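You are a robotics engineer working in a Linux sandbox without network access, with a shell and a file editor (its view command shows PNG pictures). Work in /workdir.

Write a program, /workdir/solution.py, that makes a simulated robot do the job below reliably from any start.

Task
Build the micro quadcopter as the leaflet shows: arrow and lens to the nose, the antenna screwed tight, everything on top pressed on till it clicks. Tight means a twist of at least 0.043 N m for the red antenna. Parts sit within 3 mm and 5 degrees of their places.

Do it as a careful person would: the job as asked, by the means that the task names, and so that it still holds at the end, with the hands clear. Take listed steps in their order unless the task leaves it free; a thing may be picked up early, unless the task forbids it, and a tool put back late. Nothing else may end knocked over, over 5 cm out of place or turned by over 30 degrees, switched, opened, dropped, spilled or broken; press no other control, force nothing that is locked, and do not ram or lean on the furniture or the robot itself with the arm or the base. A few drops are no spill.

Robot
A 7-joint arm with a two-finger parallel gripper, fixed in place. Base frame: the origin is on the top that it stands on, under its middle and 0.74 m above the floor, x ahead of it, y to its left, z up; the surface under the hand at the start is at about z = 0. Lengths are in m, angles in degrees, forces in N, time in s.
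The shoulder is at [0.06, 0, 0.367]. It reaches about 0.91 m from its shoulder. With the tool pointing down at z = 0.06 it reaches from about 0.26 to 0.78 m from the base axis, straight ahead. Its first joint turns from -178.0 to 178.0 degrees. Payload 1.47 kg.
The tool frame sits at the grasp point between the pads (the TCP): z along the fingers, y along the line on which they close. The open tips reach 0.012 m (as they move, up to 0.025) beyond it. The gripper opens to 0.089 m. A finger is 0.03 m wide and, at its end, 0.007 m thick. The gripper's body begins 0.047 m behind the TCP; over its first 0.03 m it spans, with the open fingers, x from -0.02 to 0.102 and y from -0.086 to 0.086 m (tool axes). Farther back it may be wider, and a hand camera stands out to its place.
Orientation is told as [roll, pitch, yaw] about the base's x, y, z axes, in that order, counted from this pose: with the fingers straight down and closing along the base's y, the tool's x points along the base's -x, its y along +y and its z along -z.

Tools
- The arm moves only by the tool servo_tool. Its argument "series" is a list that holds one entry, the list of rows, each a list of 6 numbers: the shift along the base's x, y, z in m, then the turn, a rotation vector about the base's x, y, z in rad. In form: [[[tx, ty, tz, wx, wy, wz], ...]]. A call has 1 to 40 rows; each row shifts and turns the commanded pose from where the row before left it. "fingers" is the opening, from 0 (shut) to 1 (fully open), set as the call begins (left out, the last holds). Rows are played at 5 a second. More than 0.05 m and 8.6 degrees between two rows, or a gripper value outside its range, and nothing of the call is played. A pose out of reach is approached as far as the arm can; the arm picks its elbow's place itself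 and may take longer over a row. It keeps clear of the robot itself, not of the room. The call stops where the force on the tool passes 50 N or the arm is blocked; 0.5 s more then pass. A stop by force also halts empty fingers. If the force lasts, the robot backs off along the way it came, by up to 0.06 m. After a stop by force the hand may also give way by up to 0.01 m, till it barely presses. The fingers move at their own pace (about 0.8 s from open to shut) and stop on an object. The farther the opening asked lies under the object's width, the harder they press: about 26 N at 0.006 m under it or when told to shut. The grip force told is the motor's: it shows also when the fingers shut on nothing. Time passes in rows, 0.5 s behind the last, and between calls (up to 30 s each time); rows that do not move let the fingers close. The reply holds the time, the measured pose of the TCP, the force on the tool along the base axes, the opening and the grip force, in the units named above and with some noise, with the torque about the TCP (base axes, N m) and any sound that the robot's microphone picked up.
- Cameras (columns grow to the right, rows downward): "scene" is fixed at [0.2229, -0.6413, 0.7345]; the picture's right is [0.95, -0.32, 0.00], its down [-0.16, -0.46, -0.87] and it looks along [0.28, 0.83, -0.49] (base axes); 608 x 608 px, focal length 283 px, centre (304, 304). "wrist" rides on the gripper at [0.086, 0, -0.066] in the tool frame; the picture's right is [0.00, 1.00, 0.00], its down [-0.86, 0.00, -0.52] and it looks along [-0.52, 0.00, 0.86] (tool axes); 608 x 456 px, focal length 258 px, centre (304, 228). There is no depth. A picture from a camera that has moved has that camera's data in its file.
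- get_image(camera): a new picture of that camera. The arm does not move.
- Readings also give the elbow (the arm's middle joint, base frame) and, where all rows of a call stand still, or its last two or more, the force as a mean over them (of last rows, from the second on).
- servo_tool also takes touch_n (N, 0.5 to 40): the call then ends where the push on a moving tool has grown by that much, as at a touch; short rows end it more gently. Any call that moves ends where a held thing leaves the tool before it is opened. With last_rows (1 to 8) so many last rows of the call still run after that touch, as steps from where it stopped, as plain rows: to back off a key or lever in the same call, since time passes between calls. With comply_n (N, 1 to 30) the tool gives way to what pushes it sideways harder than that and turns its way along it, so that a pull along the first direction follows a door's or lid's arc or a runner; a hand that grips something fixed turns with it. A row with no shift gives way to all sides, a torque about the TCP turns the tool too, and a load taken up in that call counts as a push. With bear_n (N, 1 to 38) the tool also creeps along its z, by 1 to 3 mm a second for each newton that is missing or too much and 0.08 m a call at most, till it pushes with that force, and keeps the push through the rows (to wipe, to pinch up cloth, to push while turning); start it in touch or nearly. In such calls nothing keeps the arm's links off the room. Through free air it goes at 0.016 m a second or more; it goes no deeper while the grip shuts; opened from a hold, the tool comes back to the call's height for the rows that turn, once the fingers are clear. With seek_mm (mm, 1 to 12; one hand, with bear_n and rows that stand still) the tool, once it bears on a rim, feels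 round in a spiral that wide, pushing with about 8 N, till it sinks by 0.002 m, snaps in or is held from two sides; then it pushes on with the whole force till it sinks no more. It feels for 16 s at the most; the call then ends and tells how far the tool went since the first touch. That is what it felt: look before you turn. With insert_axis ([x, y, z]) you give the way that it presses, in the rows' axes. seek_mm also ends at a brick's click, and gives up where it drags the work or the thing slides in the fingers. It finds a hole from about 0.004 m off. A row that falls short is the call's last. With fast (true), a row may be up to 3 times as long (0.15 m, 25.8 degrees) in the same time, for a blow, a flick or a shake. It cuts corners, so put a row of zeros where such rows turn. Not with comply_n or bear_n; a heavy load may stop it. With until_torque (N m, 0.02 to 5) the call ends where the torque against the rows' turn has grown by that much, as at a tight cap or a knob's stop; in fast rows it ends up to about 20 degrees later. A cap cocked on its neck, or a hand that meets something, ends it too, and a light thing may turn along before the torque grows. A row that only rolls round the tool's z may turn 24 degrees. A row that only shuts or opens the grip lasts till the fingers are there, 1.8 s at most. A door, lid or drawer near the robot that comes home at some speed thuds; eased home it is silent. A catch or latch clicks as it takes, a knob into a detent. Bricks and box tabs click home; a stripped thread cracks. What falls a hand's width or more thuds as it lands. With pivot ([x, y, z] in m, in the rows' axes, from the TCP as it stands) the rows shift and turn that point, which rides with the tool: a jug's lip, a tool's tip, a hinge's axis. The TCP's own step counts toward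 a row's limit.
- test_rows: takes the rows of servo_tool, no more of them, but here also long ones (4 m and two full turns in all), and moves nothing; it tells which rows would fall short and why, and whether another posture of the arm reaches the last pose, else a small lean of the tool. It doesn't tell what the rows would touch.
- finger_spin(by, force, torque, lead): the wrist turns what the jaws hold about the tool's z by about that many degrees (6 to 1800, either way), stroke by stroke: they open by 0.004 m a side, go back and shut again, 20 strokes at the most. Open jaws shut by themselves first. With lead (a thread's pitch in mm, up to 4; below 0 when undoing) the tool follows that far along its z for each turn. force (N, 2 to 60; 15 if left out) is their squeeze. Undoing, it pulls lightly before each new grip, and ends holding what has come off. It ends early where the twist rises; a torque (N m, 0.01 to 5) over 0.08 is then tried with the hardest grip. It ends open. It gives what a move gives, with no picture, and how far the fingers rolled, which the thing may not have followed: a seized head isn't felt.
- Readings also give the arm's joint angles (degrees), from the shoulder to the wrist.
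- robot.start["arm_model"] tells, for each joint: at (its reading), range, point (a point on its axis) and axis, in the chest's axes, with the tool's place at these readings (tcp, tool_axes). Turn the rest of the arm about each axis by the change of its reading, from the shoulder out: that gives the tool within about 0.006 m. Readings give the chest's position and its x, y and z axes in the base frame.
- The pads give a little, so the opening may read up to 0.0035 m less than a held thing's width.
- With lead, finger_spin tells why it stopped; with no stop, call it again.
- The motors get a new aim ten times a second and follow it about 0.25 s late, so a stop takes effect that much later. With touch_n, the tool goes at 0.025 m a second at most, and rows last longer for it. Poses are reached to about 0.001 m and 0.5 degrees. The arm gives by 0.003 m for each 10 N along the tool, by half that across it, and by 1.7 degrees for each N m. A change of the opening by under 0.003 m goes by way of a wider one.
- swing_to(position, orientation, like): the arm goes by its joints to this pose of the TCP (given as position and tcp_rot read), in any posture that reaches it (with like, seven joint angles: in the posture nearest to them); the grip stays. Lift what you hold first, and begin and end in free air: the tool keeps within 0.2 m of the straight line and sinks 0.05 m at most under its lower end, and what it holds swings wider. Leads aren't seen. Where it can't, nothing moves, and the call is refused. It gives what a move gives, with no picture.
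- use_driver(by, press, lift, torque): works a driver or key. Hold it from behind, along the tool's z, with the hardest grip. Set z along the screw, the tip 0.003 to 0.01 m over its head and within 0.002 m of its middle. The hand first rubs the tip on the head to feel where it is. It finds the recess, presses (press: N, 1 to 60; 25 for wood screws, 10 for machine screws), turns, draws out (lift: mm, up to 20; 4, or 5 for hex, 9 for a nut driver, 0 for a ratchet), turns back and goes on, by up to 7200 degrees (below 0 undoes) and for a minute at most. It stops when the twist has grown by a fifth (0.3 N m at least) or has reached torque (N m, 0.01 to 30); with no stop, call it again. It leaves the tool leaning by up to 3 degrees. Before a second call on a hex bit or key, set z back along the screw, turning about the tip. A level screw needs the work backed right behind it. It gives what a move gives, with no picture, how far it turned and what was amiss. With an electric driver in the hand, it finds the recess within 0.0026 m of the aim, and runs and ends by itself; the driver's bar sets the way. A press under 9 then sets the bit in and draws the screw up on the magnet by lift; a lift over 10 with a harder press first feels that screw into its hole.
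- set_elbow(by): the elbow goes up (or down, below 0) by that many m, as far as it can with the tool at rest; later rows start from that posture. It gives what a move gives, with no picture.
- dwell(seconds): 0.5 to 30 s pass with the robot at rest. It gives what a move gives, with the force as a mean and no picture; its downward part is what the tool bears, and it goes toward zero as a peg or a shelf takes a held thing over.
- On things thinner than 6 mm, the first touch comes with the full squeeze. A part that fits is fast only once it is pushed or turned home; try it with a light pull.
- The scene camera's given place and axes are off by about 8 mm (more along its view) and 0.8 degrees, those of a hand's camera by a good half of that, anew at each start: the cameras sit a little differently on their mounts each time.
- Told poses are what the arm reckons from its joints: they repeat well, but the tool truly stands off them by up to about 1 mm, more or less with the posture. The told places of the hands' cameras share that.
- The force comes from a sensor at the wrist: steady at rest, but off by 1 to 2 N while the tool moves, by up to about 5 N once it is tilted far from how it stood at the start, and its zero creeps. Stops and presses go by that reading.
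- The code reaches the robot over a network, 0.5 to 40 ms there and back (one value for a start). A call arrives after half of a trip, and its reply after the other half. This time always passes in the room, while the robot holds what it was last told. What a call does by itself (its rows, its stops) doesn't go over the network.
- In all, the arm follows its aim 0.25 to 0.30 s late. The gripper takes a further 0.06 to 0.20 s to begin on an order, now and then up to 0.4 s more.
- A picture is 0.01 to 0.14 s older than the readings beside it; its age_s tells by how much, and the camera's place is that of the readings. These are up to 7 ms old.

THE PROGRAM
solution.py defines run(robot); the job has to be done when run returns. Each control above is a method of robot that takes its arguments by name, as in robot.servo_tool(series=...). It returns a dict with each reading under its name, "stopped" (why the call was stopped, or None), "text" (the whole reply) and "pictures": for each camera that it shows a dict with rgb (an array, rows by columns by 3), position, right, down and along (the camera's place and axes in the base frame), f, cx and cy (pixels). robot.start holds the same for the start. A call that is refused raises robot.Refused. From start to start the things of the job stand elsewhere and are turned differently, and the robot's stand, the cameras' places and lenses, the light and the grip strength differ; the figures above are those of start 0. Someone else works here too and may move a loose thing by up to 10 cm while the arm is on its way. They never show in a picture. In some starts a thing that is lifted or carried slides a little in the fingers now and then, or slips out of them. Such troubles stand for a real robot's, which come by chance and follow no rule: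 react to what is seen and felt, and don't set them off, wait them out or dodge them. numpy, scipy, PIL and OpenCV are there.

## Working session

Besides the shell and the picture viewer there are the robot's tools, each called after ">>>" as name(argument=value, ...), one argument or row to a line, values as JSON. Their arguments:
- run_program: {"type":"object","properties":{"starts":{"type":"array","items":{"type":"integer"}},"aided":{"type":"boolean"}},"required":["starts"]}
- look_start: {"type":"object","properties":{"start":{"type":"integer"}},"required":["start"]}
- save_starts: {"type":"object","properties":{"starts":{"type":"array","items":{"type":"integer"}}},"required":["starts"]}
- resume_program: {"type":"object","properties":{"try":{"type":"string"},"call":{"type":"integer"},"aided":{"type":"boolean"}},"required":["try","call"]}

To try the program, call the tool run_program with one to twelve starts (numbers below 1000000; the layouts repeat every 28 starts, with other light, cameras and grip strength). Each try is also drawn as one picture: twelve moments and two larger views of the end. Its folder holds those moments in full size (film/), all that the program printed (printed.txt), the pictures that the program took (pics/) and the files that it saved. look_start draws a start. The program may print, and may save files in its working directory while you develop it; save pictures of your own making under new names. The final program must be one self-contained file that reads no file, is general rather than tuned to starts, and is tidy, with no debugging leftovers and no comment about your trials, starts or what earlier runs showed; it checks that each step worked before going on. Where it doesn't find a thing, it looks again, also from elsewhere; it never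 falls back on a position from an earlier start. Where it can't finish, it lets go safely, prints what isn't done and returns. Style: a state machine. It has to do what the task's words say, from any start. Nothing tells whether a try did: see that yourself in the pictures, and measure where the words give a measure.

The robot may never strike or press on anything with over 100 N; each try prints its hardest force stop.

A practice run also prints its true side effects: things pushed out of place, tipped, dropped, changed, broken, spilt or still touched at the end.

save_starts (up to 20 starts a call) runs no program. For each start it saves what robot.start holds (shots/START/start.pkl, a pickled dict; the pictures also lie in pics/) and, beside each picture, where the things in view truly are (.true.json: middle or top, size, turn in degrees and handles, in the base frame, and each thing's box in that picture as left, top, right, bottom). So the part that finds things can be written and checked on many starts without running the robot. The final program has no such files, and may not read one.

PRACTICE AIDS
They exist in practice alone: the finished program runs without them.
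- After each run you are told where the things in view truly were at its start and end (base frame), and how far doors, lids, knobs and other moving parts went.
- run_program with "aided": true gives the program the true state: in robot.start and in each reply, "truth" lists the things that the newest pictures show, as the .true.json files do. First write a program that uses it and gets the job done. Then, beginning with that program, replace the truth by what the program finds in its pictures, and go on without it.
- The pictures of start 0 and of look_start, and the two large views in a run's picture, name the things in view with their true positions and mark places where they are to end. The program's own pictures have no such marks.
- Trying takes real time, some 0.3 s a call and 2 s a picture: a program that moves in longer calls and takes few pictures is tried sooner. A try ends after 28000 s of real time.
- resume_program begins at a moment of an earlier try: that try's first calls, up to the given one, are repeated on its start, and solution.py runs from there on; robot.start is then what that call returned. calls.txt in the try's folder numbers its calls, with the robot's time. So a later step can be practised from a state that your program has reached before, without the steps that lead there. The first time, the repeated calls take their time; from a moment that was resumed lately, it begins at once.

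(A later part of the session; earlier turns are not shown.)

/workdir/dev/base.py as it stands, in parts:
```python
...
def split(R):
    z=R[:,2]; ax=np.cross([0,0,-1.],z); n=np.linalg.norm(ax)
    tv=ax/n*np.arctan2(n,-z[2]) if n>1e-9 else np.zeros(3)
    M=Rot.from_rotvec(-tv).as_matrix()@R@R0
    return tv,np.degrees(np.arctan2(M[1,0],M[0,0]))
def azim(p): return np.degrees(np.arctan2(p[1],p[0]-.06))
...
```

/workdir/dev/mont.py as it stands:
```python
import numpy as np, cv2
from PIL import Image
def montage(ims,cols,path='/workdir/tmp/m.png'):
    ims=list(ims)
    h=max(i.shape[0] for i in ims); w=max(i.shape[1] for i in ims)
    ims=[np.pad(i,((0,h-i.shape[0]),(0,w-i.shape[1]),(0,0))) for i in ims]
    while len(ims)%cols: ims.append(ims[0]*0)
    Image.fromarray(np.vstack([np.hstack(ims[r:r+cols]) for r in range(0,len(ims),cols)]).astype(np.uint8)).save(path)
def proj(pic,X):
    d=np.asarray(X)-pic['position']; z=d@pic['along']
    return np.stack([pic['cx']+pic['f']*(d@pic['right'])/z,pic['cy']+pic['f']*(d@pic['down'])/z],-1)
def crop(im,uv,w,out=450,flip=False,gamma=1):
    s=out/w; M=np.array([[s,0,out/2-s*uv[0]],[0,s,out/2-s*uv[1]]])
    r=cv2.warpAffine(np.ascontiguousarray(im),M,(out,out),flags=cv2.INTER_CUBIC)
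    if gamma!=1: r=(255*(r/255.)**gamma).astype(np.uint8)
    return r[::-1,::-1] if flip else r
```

```bash
cd /workdir; head -60 runs/006_start0/printed.txt
```

```text
zero [-0.1 -0.1 -0.1] [-0.3, -0.2, -89.8] [-0.2, 0.2, -0.1] [-0.04, -0.03, 0.0] 5.1
zero [-0.1  0.   0. ] [-0.3, -0.2, -89.8] [-0.2, 0.2, -0.1] [-0.04, -0.03, 0.0] 5.9
zero [-0.1  0.   0. ] [-0.3, -0.2, -89.8] [-0.2, 0.2, -0.2] [-0.04, -0.02, 0.01] 6.7
zero [-0.1  0.   0. ] [-0.3, -0.2, -89.8] [-0.2, 0.2, -0.1] [-0.03, -0.04, 0.0] 7.5
dwell [-0.1  0.   0. ] [-0.3, -0.2, -89.8] [-0.2, 0.2, 0.0] [-0.03, -0.04, 0.0] 8.5
dwell [-0.1  0.   0. ] [-0.3, -0.2, -89.8] [-0.3, 0.1, 0.0] [-0.02, -0.05, 0.0] 9.5
dwell [-0.1  0.   0. ] [-0.3, -0.2, -89.8] [-0.2, -0.1, 0.0] [0.02, -0.03, 0.0] 10.5
x+.2 [-0.1  0.   0. ] [-0.3, -0.2, -89.8] [-0.2, -0.1, 0.0] [0.01, -0.03, 0.0] 11.3
x+.2 [-0.1  0.   0. ] [-0.3, -0.2, -89.8] [-0.2, 0.0, 0.0] [0.0, -0.03, -0.01] 12.1
x+.2 [ 0.5 -0.5  0. ] [-0.3, -0.2, -89.8] [-0.1, -0.2, 0.3] [0.02, -0.01, 0.0] 12.8
x+.2 [ 0.4 -0.4 -0.1] [-0.3, -0.2, -89.8] [-0.3, -0.4, 0.2] [0.05, -0.05, 0.0] 13.6
x+.2 [ 0.5 -0.5 -0.1] [-0.3, -0.2, -89.8] [0.0, -0.2, 0.1] [0.02, -0.01, 0.0] 14.4
x+.2 [ 0.5 -0.4 -0.1] [-0.3, -0.2, -89.8] [0.1, -0.2, 0.1] [0.03, 0.01, 0.0] 15.2
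y+1 [ 1.1  0.6 -0.2] [-0.3, -0.2, -89.8] [-0.2, -0.6, 0.0] [0.08, -0.03, 0.0] 16.0
y+1 [ 1.3  1.5 -0.3] [-0.4, -0.2, -89.8] [-0.3, -0.3, 0.1] [0.04, -0.04, 0.0] 16.7
y+1 [ 0.6  3.  -0.1] [-0.3, -0.2, -89.8] [0.0, 0.0, 0.1] [-0.01, -0.01, 0.01] 17.5
y+1 [ 0.9  3.9 -0.4] [-0.4, -0.2, -89.8] [-0.2, 0.0, 0.1] [0.0, -0.03, 0.01] 18.3
y+1 [ 1.6  4.8 -0.4] [-0.4, -0.2, -89.8] [-0.3, -0.4, 0.0] [0.05, -0.06, 0.01] 19.1
y+1 [ 0.7  6.3 -0.5] [-0.3, -0.2, -89.8] [-0.1, -0.5, 0.1] [0.07, -0.03, 0.01] 19.8
z-5 [ 0.8  5.5 -4.7] [-0.4, -0.2, -89.8] [-0.1, -0.2, 0.5] [0.02, -0.02, 0.01] 20.6
z-5 [  1.1   5.9 -10.1] [-0.3, -0.2, -89.8] [-0.3, -0.1, 0.2] [0.02, -0.05, 0.0] 21.4
z-5 [  0.9   5.8 -15.4] [-0.4, -0.2, -89.8] [-0.1, 0.2, 0.0] [-0.02, -0.03, 0.01] 22.2
z-5 [  1.    5.2 -20.7] [-0.4, -0.2, -89.8] [0.1, -0.1, -0.2] [0.01, 0.03, 0.01] 22.9
z-5 [  1.    5.7 -25.6] [-0.4, -0.2, -89.8] [-0.5, -0.1, 0.3] [0.03, -0.07, 0.0] 23.7
z-5 [  1.3   6.1 -29.8] [-0.3, -0.2, -89.8] [-0.1, 0.0, 0.4] [0.0, -0.02, 0.01] 24.5
z+20 [  0.9   6.1 -10. ] [-0.3, -0.1, -89.8] [0.1, 0.1, 0.2] [-0.01, 0.02, 0.0] 25.9
z+20 [0.9 5.6 9.5] [-0.3, -0.1, -89.8] [-0.2, -0.1, -0.1] [0.02, -0.04, 0.0] 27.3
z+20 [ 0.8  5.7 29.7] [-0.3, -0.1, -89.8] [-0.3, -0.1, 0.0] [0.02, -0.05, 0.0] 28.6
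z+20 [ 0.8  5.8 50. ] [-0.3, -0.1, -89.8] [0.0, 0.1, 0.0] [-0.01, 0.0, 0.0] 30.0
z-20 still [ 0.9  5.9 29.6] [-0.4, -0.2, -89.8] [-0.1, -0.2, 0.1] [0.02, -0.01, 0.01] 31.8
z-20 still [1.1 5.9 9.7] [-0.3, -0.2, -89.8] [-0.5, 0.0, 0.3] [0.01, -0.08, 0.0] 33.6
z-20 still [ 1.5  5.8 -9.6] [-0.3, -0.2, -89.8] [-0.1, 0.3, 0.2] [-0.04, -0.03, 0.01] 35.3
z-20 still [  1.1   6.  -30. ] [-0.3, -0.2, -89.8] [-0.1, -0.2, 0.2] [0.04, -0.02, 0.0] 37.1
touch [  1.5   6.  -20.1] [-0.3, -0.1, -89.8] [0.2, 0.1, -0.3] [-0.01, 0.02, 0.01] 38.1
touch [ 1.3  6.  -9.6] [-0.3, -0.1, -89.8] [0.0, -0.1, 0.3] [0.02, -0.01, 0.01] 39.1
touch [1.2 6.  0. ] [-0.3, -0.1, -89.8] [-0.2, 0.2, -0.1] [-0.03, -0.03, 0.0] 40.0
0.8 [1.2 6.  0. ] [-0.3, -0.1, -89.8] [-0.1, 0.1, -0.1] [-0.02, -0.01, 0.0] 41.2
0.0707 0.0
0.6 [ 1.2  6.  -0.1] [-0.3, -0.1, -89.8] [-0.1, 0.1, 0.0] [0.0, -0.01, 0.0] 42.8
0.0527 0.1
0.4 [ 1.2  6.  -0.1] [-0.3, -0.2, -89.8] [-0.2, 0.1, -0.1] [-0.02, -0.04, 0.0] 44.0
0.036 0.2
0.2 [ 1.2  6.  -0.2] [-0.3, -0.2, -89.8] [-0.2, 0.0, -0.1] [0.0, -0.04, 0.01] 45.2
0.018 0.1
0.1 [ 1.2  5.9 -0.2] [-0.3, -0.2, -89.8] [-0.3, 0.0, -0.3] [0.01, -0.04, 0.0] 46.5
0.0082 0.0
0.0 [ 1.2  5.9 -0.3] [-0.3, -0.2, -89.8] [-0.5, 0.0, -0.2] [0.01, -0.07, 0.01] 47.5
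0.0 21.0
1.0 [ 1.2  5.9 -0.4] [-0.3, -0.2, -89.8] [-0.4, 0.0, -0.3] [0.0, -0.06, 0.01] 49.0
0.0884 0.1
green flight controller 50 0.1 [ 0.9 -1.2 -1. ] [51.1, 58.8, -15.9, 74.9, 17.8, 48.6, 126.2]
green flight controller 90 0.095 [-0.  -0.5 -0.1] [30.3, 51.2, -0.1, 91.2, 32.8, 44.3, 60.9]
green flight controller 135 0.11 [ 0.   0.5 -0.2] [40.1, 42.9, -3.1, 103.2, 3.7, 33.9, 45.4]
green flight controller 180 0.12 [-0.9  0.1 -1.1] [32.4, 66.7, 3.9, 56.6, -3.8, 79.1, 1.6]
green flight controller 225 0.085 [ 1.2 -0.3  0.9] [22.2, 45.5, 8.7, 103.8, -12.0, 31.5, -40.6]
green flight controller 270 0.09 [-1.   0.  -0.9] [32.2, 51.9, 7.0, 90.6, -39.7, 46.4, -57.8]
yellow cover 50 0.075 [ 0.6 -0.4  1.4] [39.9, 61.0, -18.4, 74.8, 21.6, 47.5, 124.3]
yellow cover 90 0.08 [ 0.8 -0.1  0.9] [21.1, 50.9, -3.2, 91.9, 36.7, 44.2, 59.8]
yellow cover 135 0.08 [ 0.2 -0.1  1.4] [30.9, 44.3, -6.0, 105.2, 7.4, 30.9, 43.9]
yellow cover 180 0.08 [-1.   0.  -0.4] [21.1, 58.5, 0.3, 74.4, -0.4, 69.3, 0.5]
```

```bash
cd /workdir && python3 - <<'E'
import sys,pickle; sys.path.insert(0,'/workdir/dev')
from mont import *
L=pickle.load(open('/workdir/runs/006_start0/log.pkl','rb'))
def ims(names,sz):
    out=[]
    for l in L:
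        if l[0] in names:
            pic=l[2]['pictures']['wrist']; c=np.array(l[3]['centre']); uv=proj(pic,c); d=(c-pic['position'])@pic['along']
            out.append(crop(pic['rgb'],uv,pic['f']*sz/d*1.15,flip=True,gamma=0.75))
    return out
montage(ims(['green flight controller'],0.05)+ims(['yellow cover'],0.075)+ims(['blue camera'],0.04)+ims(['red antenna'],0.065),4)
montage(ims(['green propeller','orange propeller'],0.055)+ims(['slim purple battery'],0.07)+ims(['white duct'],0.075),4,'/workdir/tmp/m2.png')
E
```

```text
(no output)
```

View /workdir/tmp/m.png

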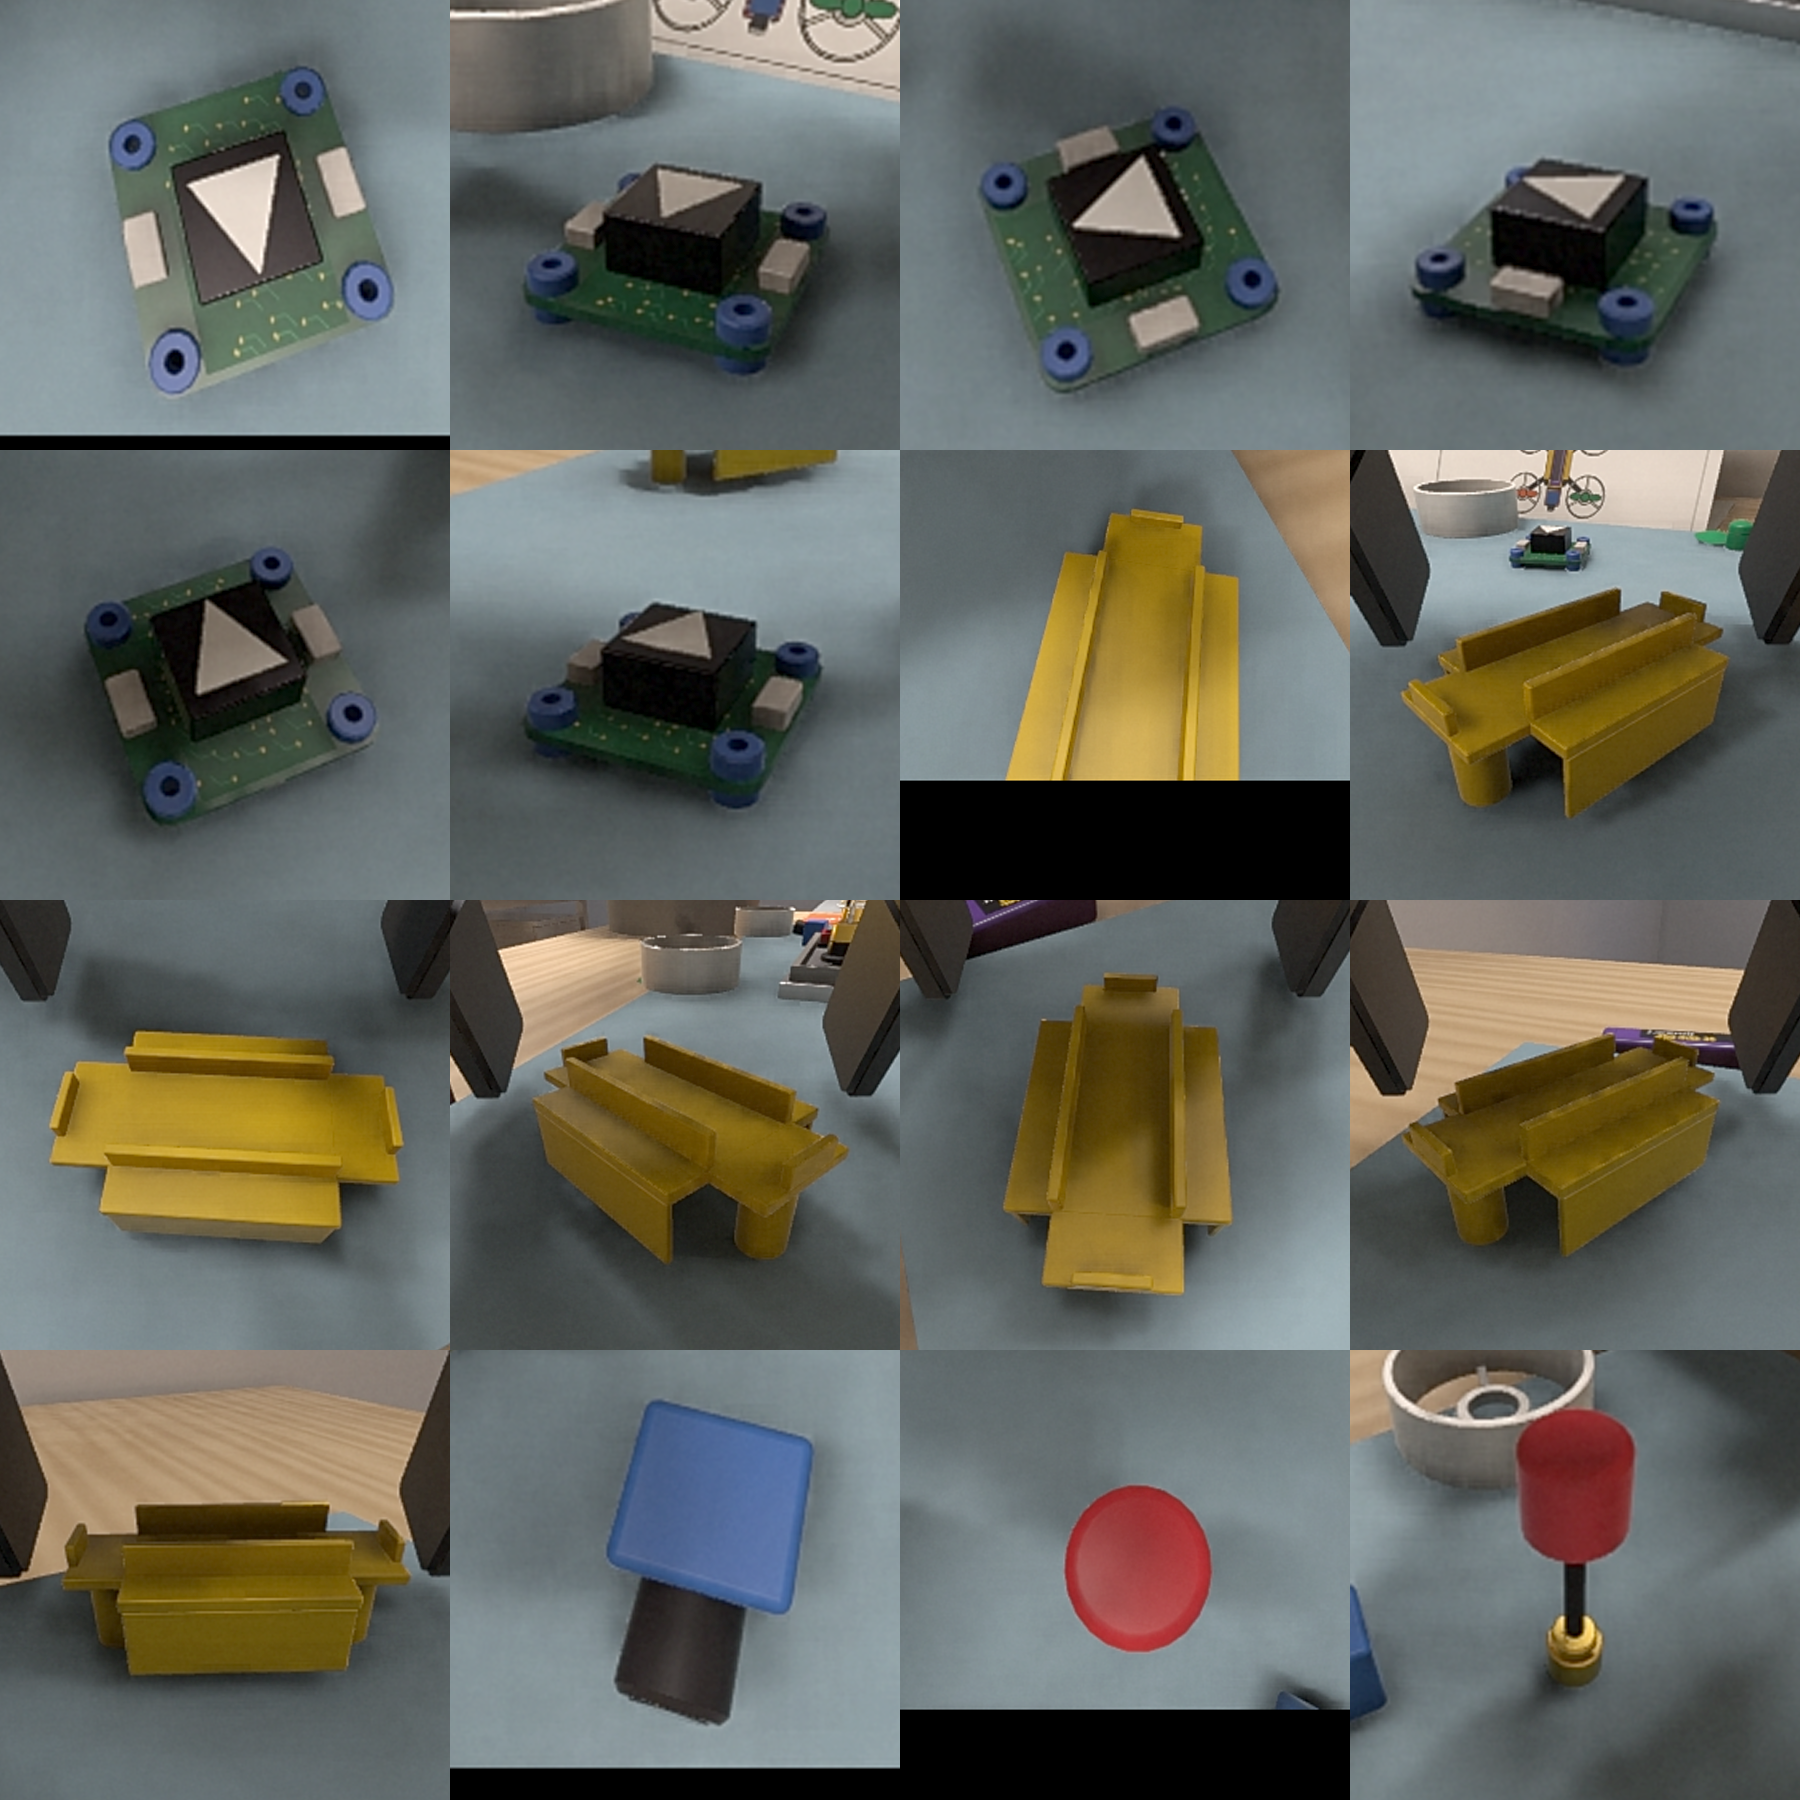

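View /workdir/tmp/m2.png

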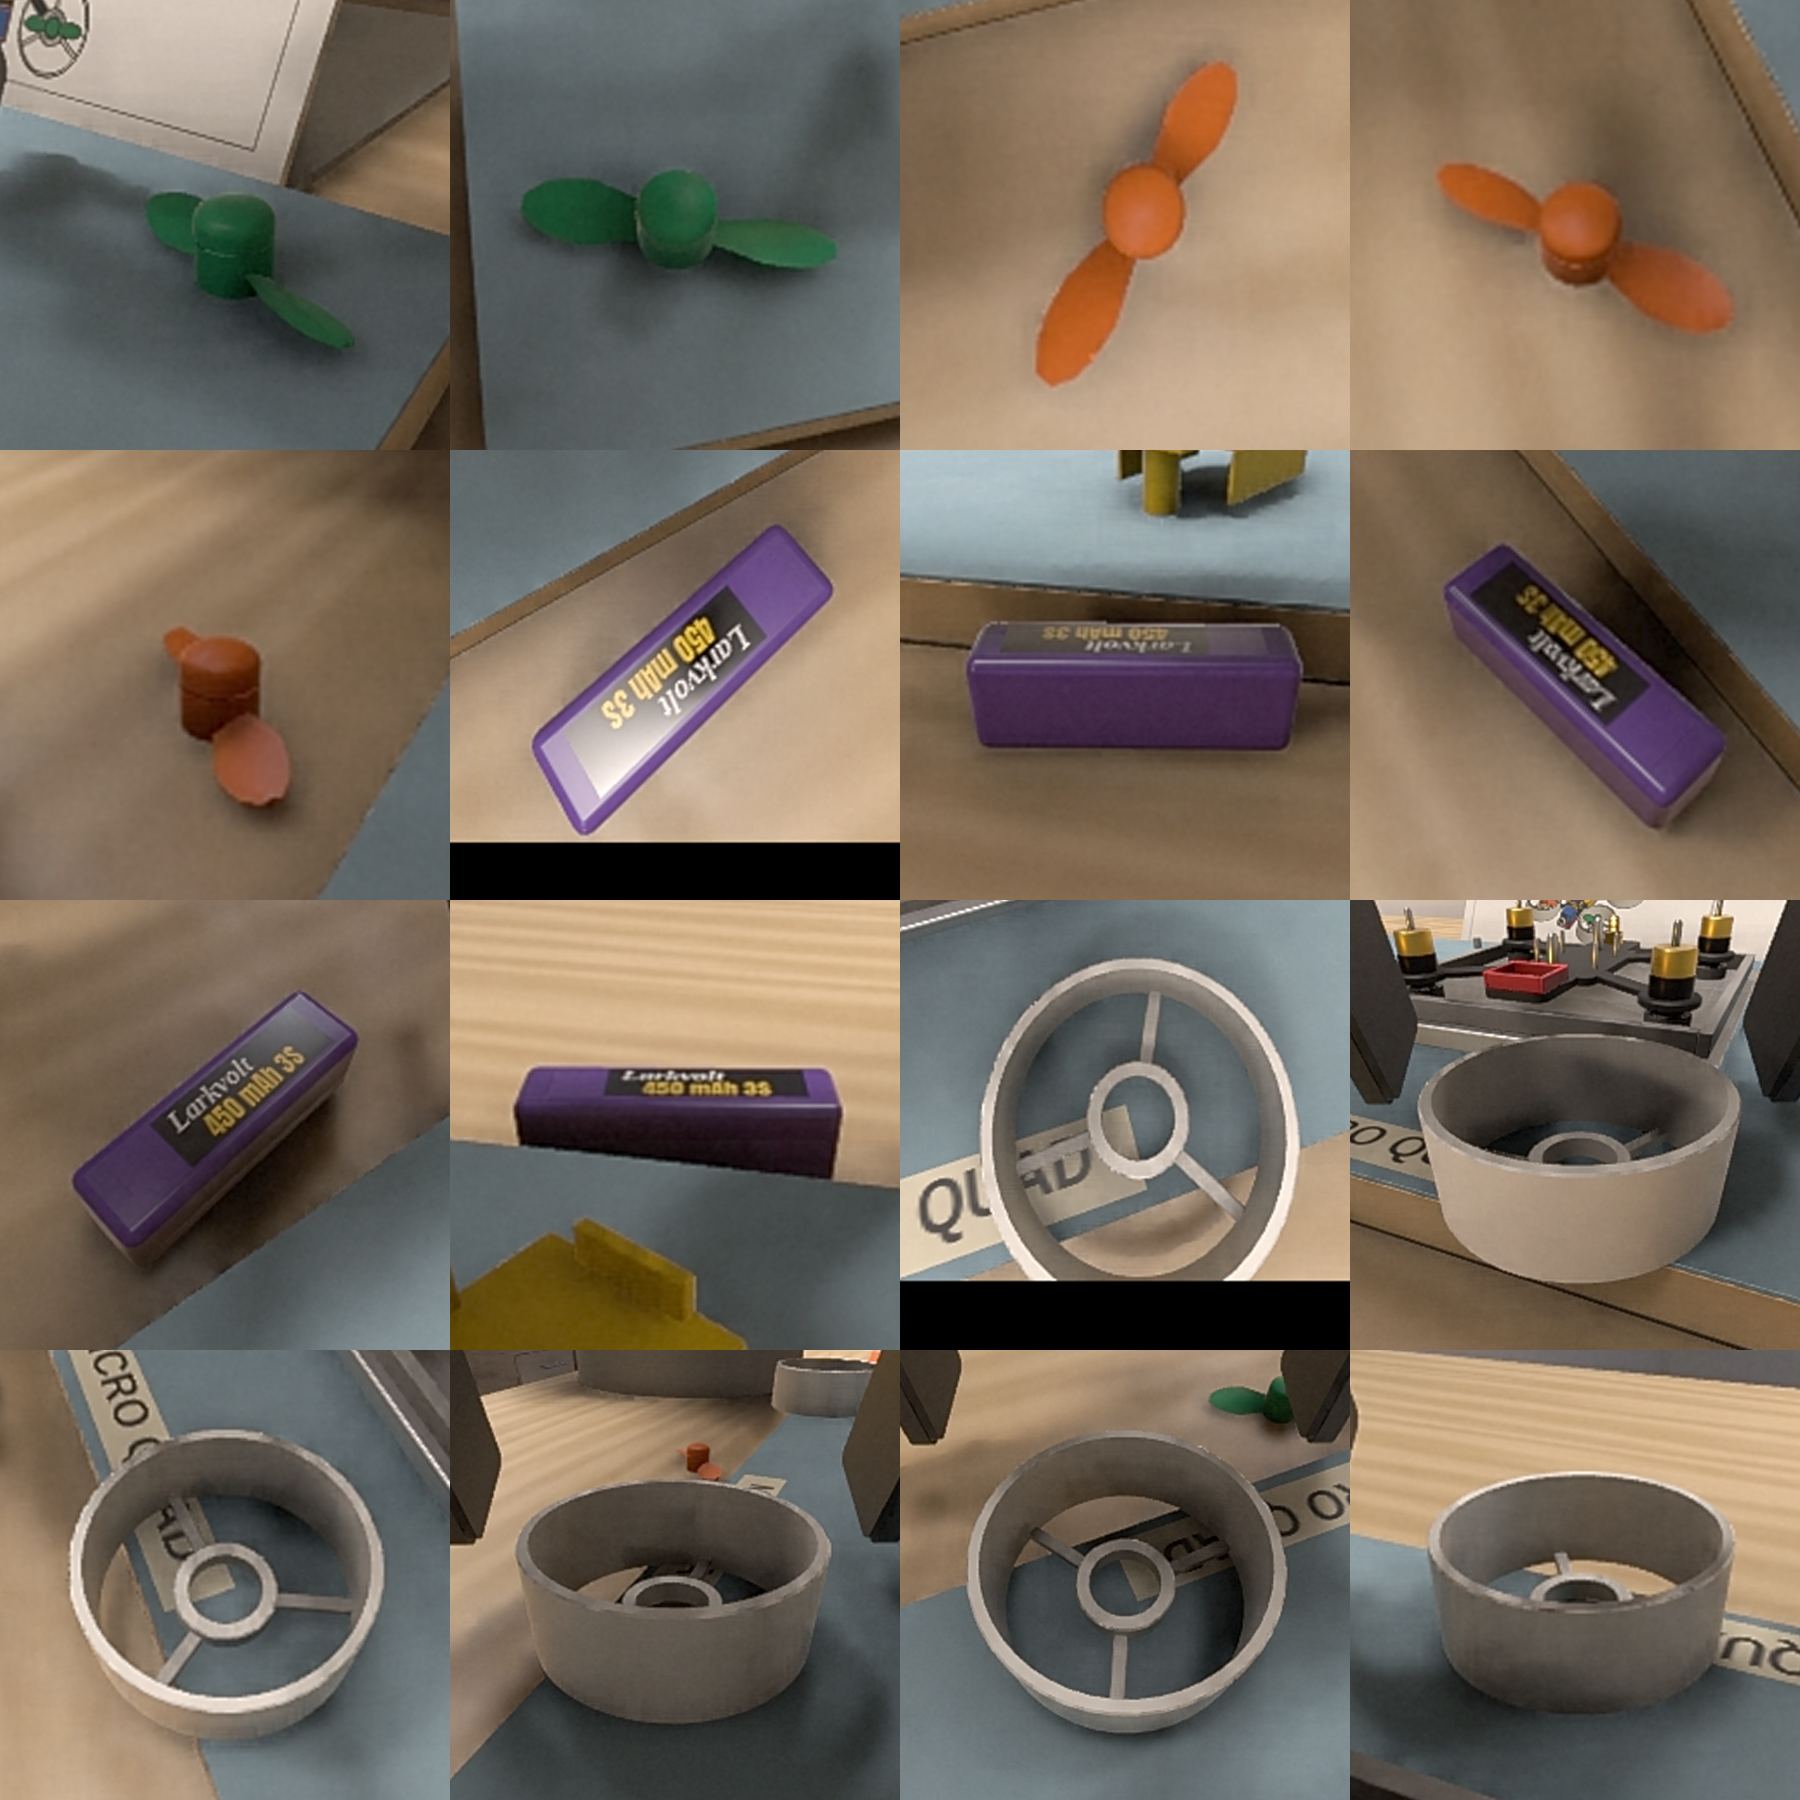

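```bash
cd /workdir && cat > tmp/reach.py <<'E'
import json,pickle,numpy as np,sys
sys.path.insert(0,'dev')
from base import *
for i in range(28):
    T={}
    for j in (i,i+28):
      if j<40:
        for c in ('wrist','scene'):
            for x in json.load(open(f'shots/{j}/pics/000_{c}.true.json'))['things']:
                T[(x['name'],tuple(np.round(x['centre'],2)))]=x
    parts=[x for x in T.values() if any(k in x['name'] for k in('duct','propeller','antenna','camera','cover','battery','controller'))]
    out=[]
    for x in parts:
        c=np.array(x['centre']); r=np.hypot(c[0]-.06,c[1]); z=x['foot_top_z'][0]+0.027
        for th in range(0,70,1):
            t=np.radians(th); h=r-.247*np.sin(t)-.076*np.cos(t); v=z+.247*np.cos(t)-.076*np.sin(t)-.367
            if np.hypot(h,v)<0.643: break
        if th>0: out.append((x['name'].split()[-1][:4],round(r,3),th,'rel',round((x['yaw']-azim(c)+90)%180-90),'tilt',x['tilt']))
        if max(abs(c[0]),abs(c[1]))<0.22: out.append(('NEAR',x['name'].split()[-1][:4],x['centre']))
    print(i,*[' '.join(map(str,o))+' |' for o in out])
E
python3 tmp/reach.py; python3 -c "
import json
for i in (1,8):
  for x in json.load(open(f'/workdir/shots/{i}/pics/000_wrist.true.json'))['things']:
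    if 'board' in x['name'] or 'pad' in x['name']: print(x)"
```

```text
0 NEAR duct [0.187, 0.154, 0.029] | prop 0.739 7 rel -26 tilt 0 |
1 cove 0.761 13 rel 85 tilt 0 |
2 NEAR ante [0.175, 0.16, 0.027] |
3 duct 0.786 21 rel -40 tilt 37 |
4 cont 0.799 26 rel 30 tilt 0 | cove 0.764 14 rel 76 tilt 31 | batt 0.723 3 rel -10 tilt 180 |
5 cove 0.784 20 rel 63 tilt 0 | NEAR duct [0.185, 0.205, 0.029] | prop 0.748 10 rel 63 tilt 0 |
6 prop 0.821 36 rel 69 tilt 0 |
7 came 0.76 13 rel 90 tilt 0 | prop 0.784 20 rel 82 tilt 0 | prop 0.79 21 rel 86 tilt 0 |
8 prop 0.721 3 rel 39 tilt 0 |
9 NEAR duct [0.185, 0.205, 0.029] | prop 0.73 4 rel -38 tilt 0 | prop 0.714 1 rel -36 tilt 0 |
10 cove 0.717 1 rel 22 tilt 0 | batt 0.747 9 rel -21 tilt 90 | prop 0.782 19 rel -26 tilt 0 |
11 cont 0.724 3 rel -13 tilt 0 | prop 0.778 17 rel -63 tilt 0 | prop 0.783 19 rel 62 tilt 0 |
12 batt 0.739 7 rel -15 tilt 0 |
13 prop 0.781 19 rel 28 tilt 0 | prop 0.754 10 rel 55 tilt 0 |
14 cove 0.754 11 rel -14 tilt 29 |
15 cont 0.77 15 rel -61 tilt 0 | cove 0.746 9 rel 47 tilt 10 | prop 0.826 38 rel 26 tilt 0 |
16 came 0.764 14 rel -63 tilt 0 | NEAR duct [0.185, 0.205, 0.029] | prop 0.791 22 rel 9 tilt 0 |
17 prop 0.719 2 rel -15 tilt 0 | prop 0.724 3 rel 49 tilt 0 |
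18 cove 0.748 10 rel 58 tilt 24 |
19 cove 0.78 19 rel -1 tilt 29 | NEAR duct [0.185, 0.205, 0.029] |
20 NEAR ante [0.166, 0.174, 0.048] | prop 0.756 12 rel -70 tilt 0 |
21 came 0.779 18 rel -84 tilt 179 | prop 0.806 28 rel 78 tilt 0 | prop 0.796 23 rel 44 tilt 0 |
22 prop 0.74 7 rel 66 tilt 0 |
23
24 NEAR ante [0.194, 0.209, 0.048] |
25 cont 0.741 8 rel -7 tilt 180 | NEAR duct [0.205, -0.135, 0.029] | NEAR duct [0.093, -0.21, 0.011] | prop 0.771 16 rel 46 tilt 0 |
26 prop 0.775 17 rel -14 tilt 0 |
27 NEAR ante [0.182, 0.202, 0.048] |
{'name': 'blue jig board', 'centre': [0.425, 0.28, 0.017], 'size': [0.58, 0.28, 0.034], 'yaw': 0.0, 'tilt': 0, 'foot_top_z': [0.0, 0.034], 'box': [303, 0, 529, 297]}
{'name': 'blue jig board', 'centre': [0.463, -0.067, 0.017], 'size': [0.58, 0.28, 0.034], 'yaw': -45.0, 'tilt': 0, 'foot_top_z': [0.0, 0.034], 'box': [230, 23, 589, 339]}
```

```bash
cd /workdir && cat >> dev/mont.py <<'E'
def ortho(pic,c,size,out=900,yaw=0,gamma=0.6,step=0.01):
    g=(np.arange(out)-out/2)*size/out; X,Y=np.meshgrid(g,-g); a=np.radians(yaw)
    P=np.stack([c[0]+X*np.cos(a)-Y*np.sin(a),c[1]+X*np.sin(a)+Y*np.cos(a),X*0+c[2]],-1)
    uv=(proj(pic,P)-0.5).astype(np.float32)
    im=cv2.remap(np.ascontiguousarray(pic['rgb']),uv[...,0],uv[...,1],cv2.INTER_CUBIC)
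    im=(255*(im/255.)**gamma).astype(np.uint8)
    n=int(size/2/step)
    for i in range(-n,n+1):
        for j in range(-n,n+1):
            cv2.drawMarker(im,(int(out/2+i*step/size*out),int(out/2+j*step/size*out)),(0,255,255) if i and j else (255,0,255),cv2.MARKER_CROSS,7)
    return im
E
python3 - <<'E'
import sys,pickle; sys.path.insert(0,'/workdir/dev')
from mont import *
L=pickle.load(open('/workdir/runs/005_start0/log.pkl','rb'))
P=[l[2]['pictures']['wrist'] for l in L if l[0]=='carbon frame']
a=[ortho(P[i],[.375,.28,.036],0.15) for i in (2,4)]
a+=[cv2.resize((255*(P[i]['rgb'][::-1,::-1][y:y+300,x:x+300]/255.)**.6).astype(np.uint8),(900,900),interpolation=cv2.INTER_CUBIC) for i,x,y in ((1,150,100),(3,150,110))]
montage(a,2)
# slab corner
s=pickle.load(open('/workdir/shots/0/start.pkl','rb'))['pictures']['wrist']
def back(p,u,v,z):
    d=np.array(p['along'])+np.array(p['right'])*(u-p['cx'])/p['f']+np.array(p['down'])*(v-p['cy'])/p['f']
    return p['position']+d*(z-p['position'][2])/d[2]
for u,v in ((112,58),(127,58),(0,58)): print([back(s,u,v,z).round(3) for z in (0.1,0.07)])
s=pickle.load(open('/workdir/shots/0/start.pkl','rb'))['pictures']['scene']
for u,v in ((77,472),(207,447),(76,485),(207,458)): print([back(s,u,v,z).round(3) for z in (0.1,0.07)])
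s=pickle.load(open('/workdir/shots/9/start.pkl','rb'))['pictures']['wrist']
for u,v in ((197,160),(207,160),(0,160),(155,0)): print([back(s,u,v,z).round(3) for z in (0.1,0.07)])
E
```

```text
[array([0.144, 0.214, 0.1  ]), array([0.143, 0.195, 0.07 ])]
[array([0.144, 0.23 , 0.1  ]), array([0.143, 0.213, 0.07 ])]
[array([0.144, 0.089, 0.1  ]), array([0.143, 0.059, 0.07 ])]
[array([-0.139, -0.128,  0.1  ]), array([-0.156, -0.104,  0.07 ])]
[array([ 0.139, -0.159,  0.1  ]), array([ 0.135, -0.136,  0.07 ])]
[array([-0.131, -0.16 ,  0.1  ]), array([-0.148, -0.137,  0.07 ])]
[array([ 0.138, -0.187,  0.1  ]), array([ 0.134, -0.166,  0.07 ])]
[array([0.132, 0.217, 0.1  ]), array([0.141, 0.204, 0.07 ])]
[array([0.132, 0.227, 0.1  ]), array([0.141, 0.216, 0.07 ])]
[array([0.132, 0.016, 0.1  ]), array([ 0.141, -0.02 ,  0.07 ])]
[array([0.008, 0.211, 0.1  ]), array([0.002, 0.198, 0.07 ])]
```

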